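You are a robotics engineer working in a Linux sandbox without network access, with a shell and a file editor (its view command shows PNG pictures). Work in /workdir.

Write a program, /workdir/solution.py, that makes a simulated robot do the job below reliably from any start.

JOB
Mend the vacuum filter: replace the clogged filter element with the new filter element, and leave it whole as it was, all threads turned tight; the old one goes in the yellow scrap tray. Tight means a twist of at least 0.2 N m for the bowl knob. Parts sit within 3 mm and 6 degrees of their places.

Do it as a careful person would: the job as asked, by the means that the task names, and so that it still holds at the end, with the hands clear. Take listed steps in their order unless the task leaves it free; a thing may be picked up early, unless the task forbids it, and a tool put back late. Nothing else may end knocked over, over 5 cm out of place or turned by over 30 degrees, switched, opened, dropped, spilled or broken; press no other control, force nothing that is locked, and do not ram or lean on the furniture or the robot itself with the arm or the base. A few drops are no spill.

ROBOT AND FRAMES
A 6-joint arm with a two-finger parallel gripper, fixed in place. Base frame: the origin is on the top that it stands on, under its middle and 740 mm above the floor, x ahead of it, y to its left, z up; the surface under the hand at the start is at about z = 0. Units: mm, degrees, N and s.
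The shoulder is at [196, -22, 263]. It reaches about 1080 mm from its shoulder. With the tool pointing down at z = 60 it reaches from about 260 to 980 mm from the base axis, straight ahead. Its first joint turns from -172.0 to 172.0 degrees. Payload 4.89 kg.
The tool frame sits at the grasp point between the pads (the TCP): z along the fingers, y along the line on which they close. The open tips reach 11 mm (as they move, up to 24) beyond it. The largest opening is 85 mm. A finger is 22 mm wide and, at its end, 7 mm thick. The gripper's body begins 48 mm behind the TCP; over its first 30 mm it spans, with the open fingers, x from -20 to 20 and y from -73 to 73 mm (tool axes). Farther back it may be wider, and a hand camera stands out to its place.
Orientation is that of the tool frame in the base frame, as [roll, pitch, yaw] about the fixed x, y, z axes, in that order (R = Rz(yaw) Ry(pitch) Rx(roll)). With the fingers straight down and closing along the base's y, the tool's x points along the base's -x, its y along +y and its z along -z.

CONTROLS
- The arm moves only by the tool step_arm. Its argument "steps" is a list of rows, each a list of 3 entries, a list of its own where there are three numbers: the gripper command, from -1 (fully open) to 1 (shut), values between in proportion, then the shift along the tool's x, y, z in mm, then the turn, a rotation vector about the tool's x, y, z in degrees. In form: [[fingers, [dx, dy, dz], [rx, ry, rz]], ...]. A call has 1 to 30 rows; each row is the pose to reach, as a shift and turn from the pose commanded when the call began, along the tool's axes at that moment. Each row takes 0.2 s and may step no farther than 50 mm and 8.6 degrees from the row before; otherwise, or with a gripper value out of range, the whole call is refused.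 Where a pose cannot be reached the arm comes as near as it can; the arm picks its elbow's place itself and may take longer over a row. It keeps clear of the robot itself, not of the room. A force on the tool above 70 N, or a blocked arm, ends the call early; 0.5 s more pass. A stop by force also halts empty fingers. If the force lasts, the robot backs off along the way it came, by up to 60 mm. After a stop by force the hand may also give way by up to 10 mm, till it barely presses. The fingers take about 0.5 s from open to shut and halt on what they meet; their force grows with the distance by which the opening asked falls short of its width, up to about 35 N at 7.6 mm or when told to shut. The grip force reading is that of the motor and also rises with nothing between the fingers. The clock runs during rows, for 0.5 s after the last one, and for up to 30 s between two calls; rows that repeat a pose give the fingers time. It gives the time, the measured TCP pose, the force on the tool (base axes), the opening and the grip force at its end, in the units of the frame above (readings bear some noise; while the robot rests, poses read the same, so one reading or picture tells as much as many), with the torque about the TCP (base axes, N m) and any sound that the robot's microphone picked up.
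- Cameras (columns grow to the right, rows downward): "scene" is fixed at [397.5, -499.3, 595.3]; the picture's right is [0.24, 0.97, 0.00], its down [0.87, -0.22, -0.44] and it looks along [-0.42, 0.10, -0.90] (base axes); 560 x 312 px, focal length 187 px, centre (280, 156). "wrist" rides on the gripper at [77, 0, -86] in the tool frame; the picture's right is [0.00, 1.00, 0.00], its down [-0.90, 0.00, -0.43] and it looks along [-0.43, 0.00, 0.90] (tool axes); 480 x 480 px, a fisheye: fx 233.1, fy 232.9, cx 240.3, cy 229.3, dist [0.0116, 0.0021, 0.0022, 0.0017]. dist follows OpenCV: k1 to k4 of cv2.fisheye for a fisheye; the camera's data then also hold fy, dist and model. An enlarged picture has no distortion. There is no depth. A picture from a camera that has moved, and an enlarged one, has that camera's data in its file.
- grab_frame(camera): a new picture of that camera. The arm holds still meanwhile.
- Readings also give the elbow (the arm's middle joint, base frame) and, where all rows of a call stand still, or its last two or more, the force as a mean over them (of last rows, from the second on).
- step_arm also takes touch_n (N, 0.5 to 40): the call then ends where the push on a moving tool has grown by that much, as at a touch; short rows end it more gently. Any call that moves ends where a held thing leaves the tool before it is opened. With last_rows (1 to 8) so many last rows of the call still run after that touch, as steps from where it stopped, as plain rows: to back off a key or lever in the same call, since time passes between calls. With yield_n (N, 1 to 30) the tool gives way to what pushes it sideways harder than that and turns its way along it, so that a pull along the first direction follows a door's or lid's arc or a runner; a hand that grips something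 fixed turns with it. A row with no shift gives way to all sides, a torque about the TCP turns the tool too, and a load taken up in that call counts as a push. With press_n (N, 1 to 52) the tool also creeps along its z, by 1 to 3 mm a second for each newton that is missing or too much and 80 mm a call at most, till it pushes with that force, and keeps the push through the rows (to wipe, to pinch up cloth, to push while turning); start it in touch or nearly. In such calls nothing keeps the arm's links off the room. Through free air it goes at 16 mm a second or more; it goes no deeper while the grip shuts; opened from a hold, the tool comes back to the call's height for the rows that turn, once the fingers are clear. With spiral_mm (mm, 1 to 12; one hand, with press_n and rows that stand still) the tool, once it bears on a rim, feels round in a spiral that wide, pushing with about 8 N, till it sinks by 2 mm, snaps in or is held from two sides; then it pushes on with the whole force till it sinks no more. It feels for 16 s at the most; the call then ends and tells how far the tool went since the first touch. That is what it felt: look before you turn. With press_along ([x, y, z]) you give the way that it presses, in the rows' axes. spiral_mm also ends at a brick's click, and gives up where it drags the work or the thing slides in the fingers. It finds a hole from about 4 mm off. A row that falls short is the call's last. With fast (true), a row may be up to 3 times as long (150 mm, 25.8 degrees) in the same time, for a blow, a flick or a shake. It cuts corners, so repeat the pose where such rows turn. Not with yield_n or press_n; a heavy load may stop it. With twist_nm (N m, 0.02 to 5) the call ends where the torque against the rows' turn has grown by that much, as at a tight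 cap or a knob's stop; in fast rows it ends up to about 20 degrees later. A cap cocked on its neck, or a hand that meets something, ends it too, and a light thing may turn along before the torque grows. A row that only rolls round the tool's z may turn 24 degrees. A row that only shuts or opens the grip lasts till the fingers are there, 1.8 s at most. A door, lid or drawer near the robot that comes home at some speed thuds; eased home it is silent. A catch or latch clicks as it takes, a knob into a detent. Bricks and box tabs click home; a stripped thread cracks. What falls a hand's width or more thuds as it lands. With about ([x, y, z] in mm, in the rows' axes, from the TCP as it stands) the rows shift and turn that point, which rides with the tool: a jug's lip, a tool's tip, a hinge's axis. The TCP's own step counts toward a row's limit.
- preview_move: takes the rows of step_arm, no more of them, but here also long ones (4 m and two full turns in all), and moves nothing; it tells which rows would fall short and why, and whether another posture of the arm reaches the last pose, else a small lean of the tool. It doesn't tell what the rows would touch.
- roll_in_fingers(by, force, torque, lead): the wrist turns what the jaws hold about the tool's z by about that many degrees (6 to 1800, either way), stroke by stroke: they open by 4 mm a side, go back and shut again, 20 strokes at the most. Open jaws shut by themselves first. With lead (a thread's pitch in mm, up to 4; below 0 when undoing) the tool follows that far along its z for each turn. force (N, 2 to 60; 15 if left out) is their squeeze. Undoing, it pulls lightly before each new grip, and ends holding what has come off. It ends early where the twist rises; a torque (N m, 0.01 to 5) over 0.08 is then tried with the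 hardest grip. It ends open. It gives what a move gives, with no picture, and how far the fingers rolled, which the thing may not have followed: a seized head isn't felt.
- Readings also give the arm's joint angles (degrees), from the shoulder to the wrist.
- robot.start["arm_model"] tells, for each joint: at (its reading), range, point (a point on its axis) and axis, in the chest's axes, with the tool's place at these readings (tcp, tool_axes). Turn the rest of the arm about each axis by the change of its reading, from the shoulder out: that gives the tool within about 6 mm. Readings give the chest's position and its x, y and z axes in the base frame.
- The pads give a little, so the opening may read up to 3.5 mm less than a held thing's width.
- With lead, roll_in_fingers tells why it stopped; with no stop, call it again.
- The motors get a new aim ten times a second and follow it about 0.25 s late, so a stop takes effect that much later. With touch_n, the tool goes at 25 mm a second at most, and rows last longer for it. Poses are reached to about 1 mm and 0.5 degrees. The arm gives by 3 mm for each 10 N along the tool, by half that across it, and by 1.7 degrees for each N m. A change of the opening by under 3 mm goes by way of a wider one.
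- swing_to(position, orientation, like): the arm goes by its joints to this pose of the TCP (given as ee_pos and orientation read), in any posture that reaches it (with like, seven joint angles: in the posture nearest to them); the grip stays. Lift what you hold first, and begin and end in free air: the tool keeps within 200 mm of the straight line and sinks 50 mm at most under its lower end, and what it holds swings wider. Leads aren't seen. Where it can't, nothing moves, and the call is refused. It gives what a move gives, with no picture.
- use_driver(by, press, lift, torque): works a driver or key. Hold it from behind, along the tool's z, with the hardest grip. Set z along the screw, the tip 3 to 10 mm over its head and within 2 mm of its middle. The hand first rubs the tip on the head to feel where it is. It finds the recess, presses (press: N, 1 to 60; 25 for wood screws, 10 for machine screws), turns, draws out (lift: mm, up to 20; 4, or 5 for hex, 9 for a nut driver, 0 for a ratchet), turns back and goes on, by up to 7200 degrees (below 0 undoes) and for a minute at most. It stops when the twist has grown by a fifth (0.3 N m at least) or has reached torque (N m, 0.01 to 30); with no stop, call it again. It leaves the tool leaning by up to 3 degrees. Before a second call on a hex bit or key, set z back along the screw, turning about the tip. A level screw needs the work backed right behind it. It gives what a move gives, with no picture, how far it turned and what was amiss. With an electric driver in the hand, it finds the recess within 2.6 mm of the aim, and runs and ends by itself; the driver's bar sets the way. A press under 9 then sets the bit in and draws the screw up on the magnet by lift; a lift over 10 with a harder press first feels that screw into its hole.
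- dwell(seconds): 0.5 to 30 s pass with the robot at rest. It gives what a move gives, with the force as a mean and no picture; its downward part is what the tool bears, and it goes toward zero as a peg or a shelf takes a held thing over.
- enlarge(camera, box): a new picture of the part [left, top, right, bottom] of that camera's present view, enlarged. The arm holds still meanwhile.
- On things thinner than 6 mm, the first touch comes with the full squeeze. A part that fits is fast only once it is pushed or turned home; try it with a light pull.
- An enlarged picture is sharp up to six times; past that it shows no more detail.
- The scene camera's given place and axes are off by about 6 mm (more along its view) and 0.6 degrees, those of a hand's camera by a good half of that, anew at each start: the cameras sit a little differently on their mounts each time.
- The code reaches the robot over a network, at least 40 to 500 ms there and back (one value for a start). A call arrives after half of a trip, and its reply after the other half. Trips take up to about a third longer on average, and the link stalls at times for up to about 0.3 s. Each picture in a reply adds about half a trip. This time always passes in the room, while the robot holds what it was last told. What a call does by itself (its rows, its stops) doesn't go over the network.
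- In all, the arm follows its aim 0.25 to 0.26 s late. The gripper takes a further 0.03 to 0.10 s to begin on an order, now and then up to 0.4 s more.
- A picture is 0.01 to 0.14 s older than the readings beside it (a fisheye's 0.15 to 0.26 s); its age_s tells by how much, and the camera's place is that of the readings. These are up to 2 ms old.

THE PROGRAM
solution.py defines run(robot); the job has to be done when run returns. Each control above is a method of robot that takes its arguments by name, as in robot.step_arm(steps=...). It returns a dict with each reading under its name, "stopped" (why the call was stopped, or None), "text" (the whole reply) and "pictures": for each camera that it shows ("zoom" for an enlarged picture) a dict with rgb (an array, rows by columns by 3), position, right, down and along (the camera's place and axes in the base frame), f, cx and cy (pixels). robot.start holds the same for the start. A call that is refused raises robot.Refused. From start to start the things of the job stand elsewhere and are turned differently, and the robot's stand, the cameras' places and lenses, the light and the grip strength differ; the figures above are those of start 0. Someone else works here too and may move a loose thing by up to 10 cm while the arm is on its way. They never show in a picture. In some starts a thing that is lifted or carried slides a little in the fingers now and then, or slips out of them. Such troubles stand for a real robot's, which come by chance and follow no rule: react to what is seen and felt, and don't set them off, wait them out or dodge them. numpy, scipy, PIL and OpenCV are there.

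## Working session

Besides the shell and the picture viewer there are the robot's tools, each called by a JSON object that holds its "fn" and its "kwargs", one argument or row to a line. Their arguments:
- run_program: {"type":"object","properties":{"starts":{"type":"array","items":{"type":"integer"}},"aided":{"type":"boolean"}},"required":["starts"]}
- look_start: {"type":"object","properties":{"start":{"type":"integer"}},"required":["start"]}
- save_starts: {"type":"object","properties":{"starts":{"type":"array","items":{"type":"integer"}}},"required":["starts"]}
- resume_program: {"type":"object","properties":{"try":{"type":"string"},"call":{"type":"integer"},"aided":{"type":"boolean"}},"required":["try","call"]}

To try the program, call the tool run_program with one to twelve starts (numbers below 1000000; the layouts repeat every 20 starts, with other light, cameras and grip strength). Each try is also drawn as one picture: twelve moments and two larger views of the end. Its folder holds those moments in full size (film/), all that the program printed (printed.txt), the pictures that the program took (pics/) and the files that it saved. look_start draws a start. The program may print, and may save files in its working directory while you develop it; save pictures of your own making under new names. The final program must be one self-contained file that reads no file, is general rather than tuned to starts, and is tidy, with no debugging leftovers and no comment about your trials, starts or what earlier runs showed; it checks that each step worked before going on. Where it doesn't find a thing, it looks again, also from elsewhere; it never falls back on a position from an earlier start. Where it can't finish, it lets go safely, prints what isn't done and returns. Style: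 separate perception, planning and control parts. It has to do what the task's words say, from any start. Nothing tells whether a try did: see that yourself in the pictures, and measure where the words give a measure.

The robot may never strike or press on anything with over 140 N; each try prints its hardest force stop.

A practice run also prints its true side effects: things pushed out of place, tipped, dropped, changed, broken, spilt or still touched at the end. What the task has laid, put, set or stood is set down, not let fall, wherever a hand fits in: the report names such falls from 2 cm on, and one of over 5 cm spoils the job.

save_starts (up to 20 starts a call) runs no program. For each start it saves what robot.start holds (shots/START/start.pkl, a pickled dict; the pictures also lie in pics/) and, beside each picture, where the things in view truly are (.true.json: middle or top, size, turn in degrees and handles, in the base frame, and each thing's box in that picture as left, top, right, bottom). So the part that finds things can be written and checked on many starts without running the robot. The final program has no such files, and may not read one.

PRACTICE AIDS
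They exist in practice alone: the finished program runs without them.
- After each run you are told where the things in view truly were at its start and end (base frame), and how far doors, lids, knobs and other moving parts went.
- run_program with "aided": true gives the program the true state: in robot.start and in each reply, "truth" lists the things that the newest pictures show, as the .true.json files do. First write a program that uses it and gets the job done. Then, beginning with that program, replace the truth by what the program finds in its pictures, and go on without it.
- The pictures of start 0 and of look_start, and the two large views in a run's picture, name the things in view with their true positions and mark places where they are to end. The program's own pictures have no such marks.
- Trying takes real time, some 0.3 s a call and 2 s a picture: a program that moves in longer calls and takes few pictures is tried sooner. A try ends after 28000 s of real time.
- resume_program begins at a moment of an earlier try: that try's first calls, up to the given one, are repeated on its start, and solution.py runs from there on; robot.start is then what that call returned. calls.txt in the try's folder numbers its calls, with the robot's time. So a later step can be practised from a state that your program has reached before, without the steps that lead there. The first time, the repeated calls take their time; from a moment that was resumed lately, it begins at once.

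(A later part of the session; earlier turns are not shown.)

View /workdir/runs/029_start136/film.png

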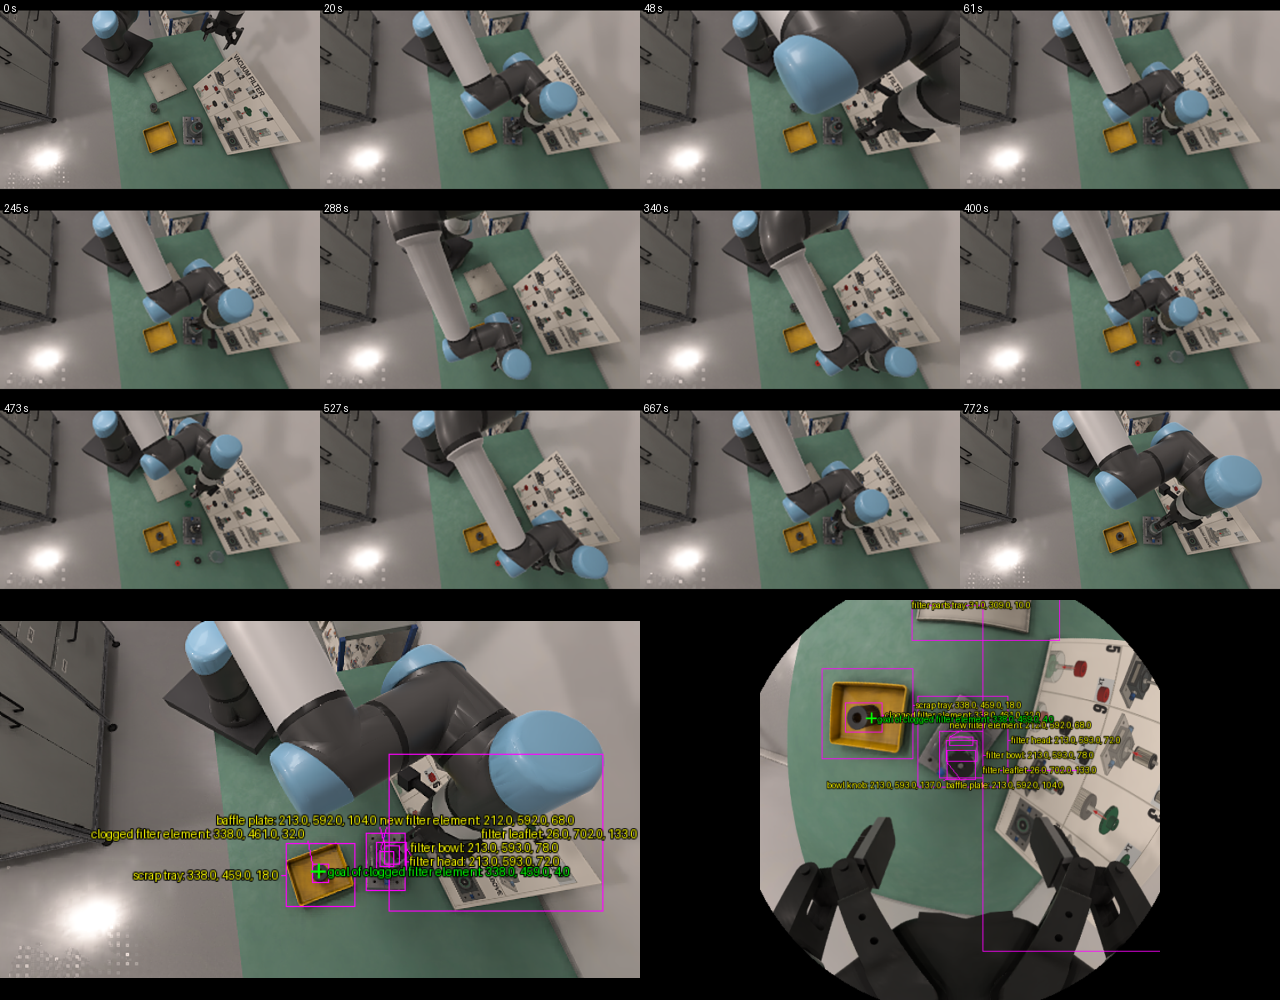

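{"fn": "run_program", "kwargs": {
  "starts": [140,141,142,143,144,145,146,147,148,149]
}}

```text
start 140: the program ran to its end; ended at 710 s after 252 calls; force stops 0; side effects: none; picture: runs/030_start140/film.png
truly, at the start (base frame, mm): filter head middle [234.0, -453.0, 72.0], turned -100.0 degrees; new filter element middle [359.0, -425.0, 28.0], turned -82.0 degrees; baffle plate middle [234.0, -453.0, 104.0], turned -100.0 degrees; filter bowl middle [234.0, -453.0, 78.0], turned -100.0 degrees; bowl knob middle [234.0, -453.0, 137.0], turned -100.0 degrees; yellow scrap tray top [277.0, -712.0, 4.0], turned -115.0 degrees; filter leaflet middle [540.0, -586.0, 133.0], turned -98.0 degrees; filter parts tray middle [279.0, -189.0, 10.0], turned -69.0 degrees
truly, at the end (base frame, mm): filter head middle [234.0, -451.0, 72.0], turned -100.0 degrees; new filter element middle [234.0, -452.0, 68.0], turned -92.0 degrees; baffle plate middle [234.0, -452.0, 104.0], turned -136.0 degrees; filter bowl middle [234.0, -451.0, 78.0], turned -174.0 degrees; sealing ring middle [234.0, -451.0, 122.0], turned -101.0 degrees; bowl knob middle [234.0, -451.0, 137.0], turned -148.0 degrees; clogged filter element middle [276.0, -712.0, 32.0], turned -106.0 degrees; yellow scrap tray top [277.0, -712.0, 4.0], turned -115.0 degrees; scrap tray middle [277.0, -712.0, 18.0], turned -115.0 degrees; filter leaflet middle [540.0, -586.0, 133.0], turned -98.0 degrees; filter parts tray middle [279.0, -189.0, 10.0], turned -69.0 degrees
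Could not fit the baffle plate at try 1: the fingers did not close on the part.
The filter has its new element, the knob is tight, and the old element is in the scrap tray.

start 141: the program ran to its end; ended at 769 s after 256 calls; force stops 0; side effects: none; picture: runs/030_start141/film.png
truly, at the start (base frame, mm): filter head middle [523.0, 103.0, 72.0], turned 16.0 degrees; new filter element middle [525.0, 240.0, 28.0], turned 160.0 degrees; baffle plate middle [523.0, 103.0, 104.0], turned 16.0 degrees; filter bowl middle [523.0, 103.0, 78.0], turned 16.0 degrees; sealing ring middle [523.0, 103.0, 122.0], turned 16.0 degrees; bowl knob middle [523.0, 103.0, 137.0], turned 16.0 degrees; clogged filter element middle [523.0, 103.0, 68.0], turned 16.0 degrees; yellow scrap tray top [756.0, 243.0, 4.0], turned -25.0 degrees; filter leaflet middle [450.0, 501.0, 133.0], turned -3.0 degrees; filter parts tray middle [237.0, 219.0, 10.0], turned -28.0 degrees
truly, at the end (base frame, mm): filter head middle [520.0, 103.0, 72.0], turned 16.0 degrees; new filter element middle [521.0, 103.0, 68.0], turned 133.0 degrees; baffle plate middle [521.0, 103.0, 104.0], turned 11.0 degrees; filter bowl middle [521.0, 104.0, 78.0], turned 16.0 degrees; sealing ring middle [521.0, 104.0, 122.0], turned 47.0 degrees; bowl knob middle [520.0, 103.0, 137.0], turned -20.0 degrees; clogged filter element middle [756.0, 244.0, 32.0], turned 20.0 degrees; yellow scrap tray top [756.0, 243.0, 4.0], turned -25.0 degrees; scrap tray middle [756.0, 243.0, 18.0], turned -25.0 degrees; filter parts tray middle [237.0, 219.0, 10.0], turned -28.0 degrees; filter leaflet middle [450.0, 501.0, 133.0], turned -3.0 degrees
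Could not fit the baffle plate at try 1: the baffle plate is no longer where it was.
The filter has its new element, the knob is tight, and the old element is in the scrap tray.

start 142: the program ran to its end; ended at 778 s after 250 calls; force stops 0; side effects: none; picture: runs/030_start142/film.png
truly, at the start (base frame, mm): filter head middle [436.0, -278.0, 72.0], turned -75.0 degrees; new filter element middle [367.0, -43.0, 34.0], turned -67.0 degrees; baffle plate middle [436.0, -278.0, 104.0], turned -75.0 degrees; filter bowl middle [436.0, -278.0, 78.0], turned -75.0 degrees; sealing ring middle [436.0, -278.0, 122.0], turned -75.0 degrees; bowl knob middle [436.0, -278.0, 137.0], turned -75.0 degrees; clogged filter element middle [436.0, -278.0, 68.0], turned -75.0 degrees; yellow scrap tray top [676.0, -329.0, 4.0], turned -61.0 degrees
truly, at the end (base frame, mm): filter head middle [435.0, -278.0, 72.0], turned -76.0 degrees; new filter element middle [435.0, -278.0, 68.0], turned -45.0 degrees; baffle plate middle [435.0, -278.0, 104.0], turned -123.0 degrees; filter bowl middle [435.0, -278.0, 78.0], turned -68.0 degrees; sealing ring middle [436.0, -278.0, 122.0], turned -8.0 degrees; bowl knob middle [435.0, -278.0, 137.0], turned -93.0 degrees; clogged filter element middle [676.0, -330.0, 32.0], turned -67.0 degrees; yellow scrap tray top [676.0, -329.0, 4.0], turned -61.0 degrees; scrap tray middle [676.0, -329.0, 18.0], turned -61.0 degrees; filter parts tray middle [317.0, -16.0, 10.0], turned -53.0 degrees; filter leaflet middle [713.0, -5.0, 133.0], turned -39.0 degrees
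The filter has its new element, the knob is tight, and the old element is in the scrap tray.

start 143: the program ran to its end; ended at 689 s after 231 calls; force stops 0; side effects: none; picture: runs/030_start143/film.png
truly, at the start (base frame, mm): filter head middle [245.0, -531.0, 72.0], turned -132.0 degrees; new filter element middle [113.0, -323.0, 28.0], turned -58.0 degrees; baffle plate middle [245.0, -531.0, 104.0], turned -132.0 degrees; filter bowl middle [245.0, -531.0, 78.0], turned -132.0 degrees; bowl knob middle [245.0, -531.0, 137.0], turned -132.0 degrees; clogged filter element middle [245.0, -531.0, 68.0], turned -132.0 degrees; yellow scrap tray top [304.0, -734.0, 4.0], turned -81.0 degrees; scrap tray middle [304.0, -734.0, 18.0], turned -81.0 degrees; filter leaflet middle [546.0, -527.0, 133.0], turned -86.0 degrees
truly, at the end (base frame, mm): filter head middle [245.0, -529.0, 72.0], turned -132.0 degrees; new filter element middle [245.0, -530.0, 68.0], turned -51.0 degrees; baffle plate middle [245.0, -529.0, 104.0], turned -124.0 degrees; filter bowl middle [245.0, -530.0, 78.0], turned -136.0 degrees; sealing ring middle [245.0, -529.0, 122.0], turned -130.0 degrees; bowl knob middle [245.0, -529.0, 137.0], turned -162.0 degrees; clogged filter element middle [310.0, -736.0, 32.0], turned -138.0 degrees; yellow scrap tray top [304.0, -734.0, 4.0], turned -81.0 degrees; scrap tray middle [304.0, -734.0, 18.0], turned -81.0 degrees; filter leaflet middle [546.0, -527.0, 133.0], turned -86.0 degrees; filter parts tray middle [280.0, -226.0, 10.0], turned -98.0 degrees
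The filter has its new element, the knob is tight, and the old element is in the scrap tray.

start 144: the program ran to its end; ended at 803 s after 248 calls; force stops 0; side effects: none; picture: runs/030_start144/film.png
truly, at the start (base frame, mm): filter head middle [98.0, -476.0, 72.0], turned -58.0 degrees; new filter element middle [188.0, -310.0, 34.0], turned -113.0 degrees; baffle plate middle [98.0, -476.0, 104.0], turned -58.0 degrees; filter bowl middle [98.0, -476.0, 78.0], turned -58.0 degrees; sealing ring middle [98.0, -476.0, 122.0], turned -58.0 degrees; bowl knob middle [98.0, -476.0, 137.0], turned -58.0 degrees; clogged filter element middle [98.0, -476.0, 68.0], turned -58.0 degrees; yellow scrap tray top [146.0, -694.0, 4.0], turned -116.0 degrees; filter leaflet middle [453.0, -380.0, 133.0], turned -90.0 degrees; filter parts tray middle [210.0, -228.0, 10.0], turned -95.0 degrees
truly, at the end (base frame, mm): filter head middle [98.0, -474.0, 72.0], turned -58.0 degrees; new filter element middle [98.0, -474.0, 68.0], turned 168.0 degrees; baffle plate middle [98.0, -475.0, 104.0], turned -41.0 degrees; filter bowl middle [99.0, -474.0, 78.0], turned -70.0 degrees; sealing ring middle [99.0, -475.0, 122.0], turned -58.0 degrees; bowl knob middle [98.0, -474.0, 137.0], turned -95.0 degrees; clogged filter element middle [149.0, -696.0, 32.0], turned -45.0 degrees; yellow scrap tray top [146.0, -694.0, 4.0], turned -116.0 degrees; scrap tray middle [146.0, -694.0, 18.0], turned -116.0 degrees; filter parts tray middle [210.0, -228.0, 10.0], turned -95.0 degrees; filter leaflet middle [453.0, -380.0, 133.0], turned -90.0 degrees
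The filter has its new element, the knob is tight, and the old element is in the scrap tray.

start 145: the program ran to its end; ended at 704 s after 229 calls; force stops 0; side effects: none; picture: runs/030_start145/film.png
truly, at the start (base frame, mm): filter head middle [116.0, -480.0, 72.0], turned -91.0 degrees; new filter element middle [220.0, -442.0, 28.0], turned 124.0 degrees; baffle plate middle [116.0, -480.0, 104.0], turned -91.0 degrees; filter bowl middle [116.0, -480.0, 78.0], turned -91.0 degrees; bowl knob middle [116.0, -480.0, 137.0], turned -91.0 degrees; yellow scrap tray top [197.0, -703.0, 4.0], turned -93.0 degrees; filter leaflet middle [441.0, -486.0, 133.0], turned -91.0 degrees; filter parts tray middle [203.0, -256.0, 10.0], turned -103.0 degrees; scrap tray middle [197.0, -703.0, 18.0], turned -93.0 degrees
truly, at the end (base frame, mm): filter head middle [117.0, -478.0, 72.0], turned -92.0 degrees; new filter element middle [116.0, -478.0, 68.0], turned 144.0 degrees; baffle plate middle [116.0, -477.0, 104.0], turned -57.0 degrees; filter bowl middle [117.0, -478.0, 78.0], turned -76.0 degrees; sealing ring middle [117.0, -478.0, 122.0], turned -169.0 degrees; bowl knob middle [117.0, -478.0, 137.0], turned -111.0 degrees; clogged filter element middle [199.0, -704.0, 32.0], turned -81.0 degrees; yellow scrap tray top [197.0, -704.0, 4.0], turned -93.0 degrees; scrap tray middle [197.0, -704.0, 18.0], turned -93.0 degrees; filter parts tray middle [203.0, -256.0, 10.0], turned -103.0 degrees; filter leaflet middle [441.0, -486.0, 133.0], turned -91.0 degrees
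The filter has its new element, the knob is tight, and the old element is in the scrap tray.

start 146: the program ran to its end; ended at 802 s after 262 calls; force stops 0; side effects: none; picture: runs/030_start146/film.png
truly, at the start (base frame, mm): filter head middle [470.0, -244.0, 72.0], turned -25.0 degrees; new filter element middle [299.0, -124.0, 34.0], turned 119.0 degrees; baffle plate middle [470.0, -244.0, 104.0], turned -25.0 degrees; filter bowl middle [470.0, -244.0, 78.0], turned -25.0 degrees; sealing ring middle [470.0, -244.0, 122.0], turned -25.0 degrees; bowl knob middle [470.0, -244.0, 137.0], turned -25.0 degrees; clogged filter element middle [470.0, -244.0, 68.0], turned -25.0 degrees; yellow scrap tray top [682.0, -400.0, 4.0], turned -39.0 degrees; filter parts tray middle [321.0, -45.0, 10.0], turned -42.0 degrees; filter leaflet middle [684.0, 1.0, 133.0], turned -40.0 degrees; scrap tray middle [682.0, -400.0, 18.0], turned -39.0 degrees
truly, at the end (base frame, mm): filter head middle [469.0, -243.0, 72.0], turned -25.0 degrees; new filter element middle [469.0, -244.0, 68.0], turned 139.0 degrees; baffle plate middle [469.0, -244.0, 104.0], turned -2.0 degrees; filter bowl middle [470.0, -244.0, 78.0], turned -16.0 degrees; sealing ring middle [469.0, -244.0, 122.0], turned -11.0 degrees; bowl knob middle [469.0, -243.0, 137.0], turned -59.0 degrees; clogged filter element middle [682.0, -403.0, 32.0], turned -23.0 degrees; yellow scrap tray top [682.0, -400.0, 4.0], turned -39.0 degrees; filter parts tray middle [321.0, -45.0, 10.0], turned -42.0 degrees; filter leaflet middle [684.0, 1.0, 133.0], turned -40.0 degrees; scrap tray middle [682.0, -400.0, 18.0], turned -39.0 degrees
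The filter has its new element, the knob is tight, and the old element is in the scrap tray.

start 147: the program ran to its end; ended at 815 s after 270 calls; force stops 0; side effects: none; picture: runs/030_start147/film.png
truly, at the start (base frame, mm): filter head middle [196.0, -518.0, 72.0], turned -117.0 degrees; new filter element middle [83.0, -351.0, 28.0], turned -19.0 degrees; baffle plate middle [196.0, -518.0, 104.0], turned -117.0 degrees; filter bowl middle [196.0, -518.0, 78.0], turned -117.0 degrees; bowl knob middle [196.0, -518.0, 137.0], turned -117.0 degrees; clogged filter element middle [196.0, -518.0, 68.0], turned -117.0 degrees; yellow scrap tray top [298.0, -730.0, 4.0], turned -97.0 degrees
truly, at the end (base frame, mm): filter head middle [196.0, -516.0, 72.0], turned -117.0 degrees; new filter element middle [196.0, -517.0, 68.0], turned -62.0 degrees; baffle plate middle [196.0, -516.0, 104.0], turned -84.0 degrees; filter bowl middle [196.0, -517.0, 78.0], turned -110.0 degrees; sealing ring middle [196.0, -517.0, 122.0], turned -110.0 degrees; bowl knob middle [196.0, -516.0, 137.0], turned -17.0 degrees; clogged filter element middle [298.0, -730.0, 32.0], turned -117.0 degrees; yellow scrap tray top [298.0, -730.0, 4.0], turned -97.0 degrees; scrap tray middle [298.0, -730.0, 18.0], turned -97.0 degrees; filter leaflet middle [510.0, -379.0, 133.0], turned -91.0 degrees; filter parts tray middle [269.0, -239.0, 10.0], turned -92.0 degrees
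Could not fit and tighten the knob at try 1: the knob is no longer where it was.
The filter has its new element, the knob is tight, and the old element is in the scrap tray.

start 148: the program ran to its end; ended at 795 s after 250 calls; force stops 0; side effects: none; picture: runs/030_start148/film.png
truly, at the start (base frame, mm): filter head middle [185.0, -517.0, 72.0], turned -74.0 degrees; new filter element middle [48.0, -423.0, 28.0], turned -178.0 degrees; baffle plate middle [185.0, -517.0, 104.0], turned -74.0 degrees; filter bowl middle [185.0, -517.0, 78.0], turned -74.0 degrees; bowl knob middle [185.0, -517.0, 137.0], turned -74.0 degrees; clogged filter element middle [185.0, -517.0, 68.0], turned -74.0 degrees; yellow scrap tray top [203.0, -708.0, 4.0], turned -104.0 degrees; filter leaflet middle [428.0, -594.0, 133.0], turned -90.0 degrees; filter parts tray middle [173.0, -252.0, 10.0], turned -104.0 degrees; scrap tray middle [203.0, -708.0, 18.0], turned -104.0 degrees
truly, at the end (base frame, mm): filter head middle [184.0, -515.0, 72.0], turned -75.0 degrees; new filter element middle [185.0, -515.0, 68.0], turned 158.0 degrees; baffle plate middle [184.0, -515.0, 104.0], turned -87.0 degrees; filter bowl middle [185.0, -515.0, 78.0], turned -75.0 degrees; sealing ring middle [185.0, -515.0, 122.0], turned -71.0 degrees; bowl knob middle [184.0, -515.0, 137.0], turned -107.0 degrees; clogged filter element middle [206.0, -709.0, 32.0], turned -74.0 degrees; yellow scrap tray top [203.0, -708.0, 4.0], turned -104.0 degrees; filter leaflet middle [428.0, -594.0, 133.0], turned -90.0 degrees; scrap tray middle [203.0, -708.0, 18.0], turned -104.0 degrees; filter parts tray middle [173.0, -252.0, 10.0], turned -104.0 degrees
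The filter has its new element, the knob is tight, and the old element is in the scrap tray.

start 149: the program ran to its end; ended at 908 s after 296 calls; force stops 0; side effects: none; picture: runs/030_start149/film.png
truly, at the start (base frame, mm): filter head middle [275.0, -456.0, 72.0], turned -54.0 degrees; new filter element middle [146.0, -492.0, 28.0], turned 98.0 degrees; baffle plate middle [275.0, -456.0, 104.0], turned -54.0 degrees; filter bowl middle [275.0, -456.0, 78.0], turned -54.0 degrees; sealing ring middle [275.0, -456.0, 122.0], turned -54.0 degrees; bowl knob middle [275.0, -456.0, 137.0], turned -54.0 degrees; clogged filter element middle [275.0, -456.0, 68.0], turned -54.0 degrees; yellow scrap tray top [258.0, -720.0, 4.0], turned -111.0 degrees; filter leaflet middle [549.0, -583.0, 133.0], turned -93.0 degrees
truly, at the end (base frame, mm): filter head middle [274.0, -455.0, 72.0], turned -54.0 degrees; new filter element middle [275.0, -456.0, 68.0], turned 85.0 degrees; baffle plate middle [274.0, -455.0, 104.0], turned -49.0 degrees; filter bowl middle [274.0, -456.0, 78.0], turned -54.0 degrees; sealing ring middle [274.0, -455.0, 122.0], turned -60.0 degrees; bowl knob middle [274.0, -455.0, 137.0], turned 137.0 degrees; clogged filter element middle [261.0, -721.0, 32.0], turned -70.0 degrees; yellow scrap tray top [258.0, -720.0, 4.0], turned -111.0 degrees; filter leaflet middle [549.0, -583.0, 133.0], turned -93.0 degrees; scrap tray middle [258.0, -720.0, 18.0], turned -111.0 degrees; filter parts tray middle [271.0, -178.0, 10.0], turned -98.0 degrees
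Could not take off the knob at try 1: the part slipped out of the fingers.
The filter has its new element, the knob is tight, and the old element is in the scrap tray.
```

```bash
cd /workdir && md5sum solution.py bak/final_029.py runs/030_start149/solution.py && sed -n 1,20p solution.py && grep -n "#" solution.py | grep -v "# ====" | cut -c1-150 && grep -n "print(" solution.py; awk 'length>120' solution.py | wc -l; cat runs/029_start*/printed.txt runs/030_start*/printed.txt | sed 's/.*: //' | sort | uniq -c
```

```text
9f19573de97c92083f272786aac9db85  solution.py
9f19573de97c92083f272786aac9db85  bak/final_029.py
9f19573de97c92083f272786aac9db85  runs/030_start149/solution.py
"""Replace the clogged element of the vacuum filter.

The filter is a stack on a threaded rod: element, baffle, bowl, sealing ring, knob.
The stack is taken off and parked on the bench, the old element is set in the scrap
tray, and the stack is rebuilt on the new element and tightened.

Lengths are in mm and angles in degrees, in the base frame unless stated otherwise.
"""
from contextlib import suppress
from dataclasses import dataclass, replace
from functools import partial
from itertools import combinations, product

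import cv2
import numpy as np
from scipy import ndimage, optimize
from scipy.spatial.transform import Rotation


# ======================================================================================
21:# Geometry
80:# The parts
122:    rims: tuple             # (radius, height) of the circles that show as edges
123:    seat: float             # height of its foot in the assembled filter
124:    hold: float             # height of the fingertips above its foot when held upright
125:    bore: float             # radius of its hole
128:    rests: tuple = (0.0, 90.0, 180.0)   # tilts at which it can rest on the bench
129:    rights_from: float = 15.0           # tilt from which it safely settles on its foot
194:THREAD_START = 135.5        # height of the knob's foot where it meets the thread
200:LEAFLET_TOP, LEAFLET_SLOPE = 270.0, 0.36    # it leans back by the slope for each mm of height
222:    score: float = 0.0      # how well it suits the views that it was measured in
248:# Perception: pictures
336:# Perception: matching a part's shape to pictures
339:GLIMPSED, RECOGNISED, CERTAIN = 0.24, 0.34, 0.45     # grades of likeness
584:# Perception: finding things in wide pictures
688:# Planning: the arm's geometry
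719:    SWIVEL_RANGE = (-101.0, 100.0)      # beyond this the arm comes close to the robot's mast
791:# Planning: what stands on the bench
899:# Planning: grasps and set-downs
903:STEEP_LEAN = -74.0      # only with the camera on top, and only to turn a part over in one go
905:CLEAR_HEIGHT = ROD_TOP + 18.0       # nothing on the bench near the work reaches this high
906:TRANSIT = 190.0                     # height of the TCP at which the empty, upright hand clears everything
908:FINGER_PLAY = 22.0                  # how much wider than a part the fingers open
919:    held: Pose              # the part's pose in the tool's frame
920:    width: float            # the part's width between the pads
923:    direct: bool = True     # the part is upright and can go on the rod as it is held
1010:        self.missed = []        # hand poses in which a grasp has failed
1117:# Control: the arm
1299:# Control: looking
1474:                places.insert(1, self.bench.head.xy)      # these are small enough to lie on top of the stack
1521:# Control: handling the parts
1681:# Control: the job
653:            return Footprint(np.array(centre), angle + (0.0 if size[0] > size[1] else 90.0))
660:    pairs = [Footprint((one + two) / 2.0, bearing(one - two)) for one, two in combinations(spots, 2)
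1710:                print("Not done: " + "; ".join(name for name, _ in steps[index:]) + ".")
1713:            print("The filter has its new element, the knob is tight, and the old element is in the scrap tray.")
1724:                print(f"Could not {name} at try {attempt + 1}: {trouble}.")
0
     20 The filter has its new element, the knob is tight, and the old element is in the scrap tray.
      2 the baffle plate is no longer where it was.
      2 the bowl is no longer where it was.
      1 the fingers did not close on the part.
      1 the knob does not go down the rod.
      2 the knob is no longer where it was.
      2 the new element is no longer where it was.
      3 the part slipped out of the fingers.
      1 the sealing ring is no longer where it was.
```

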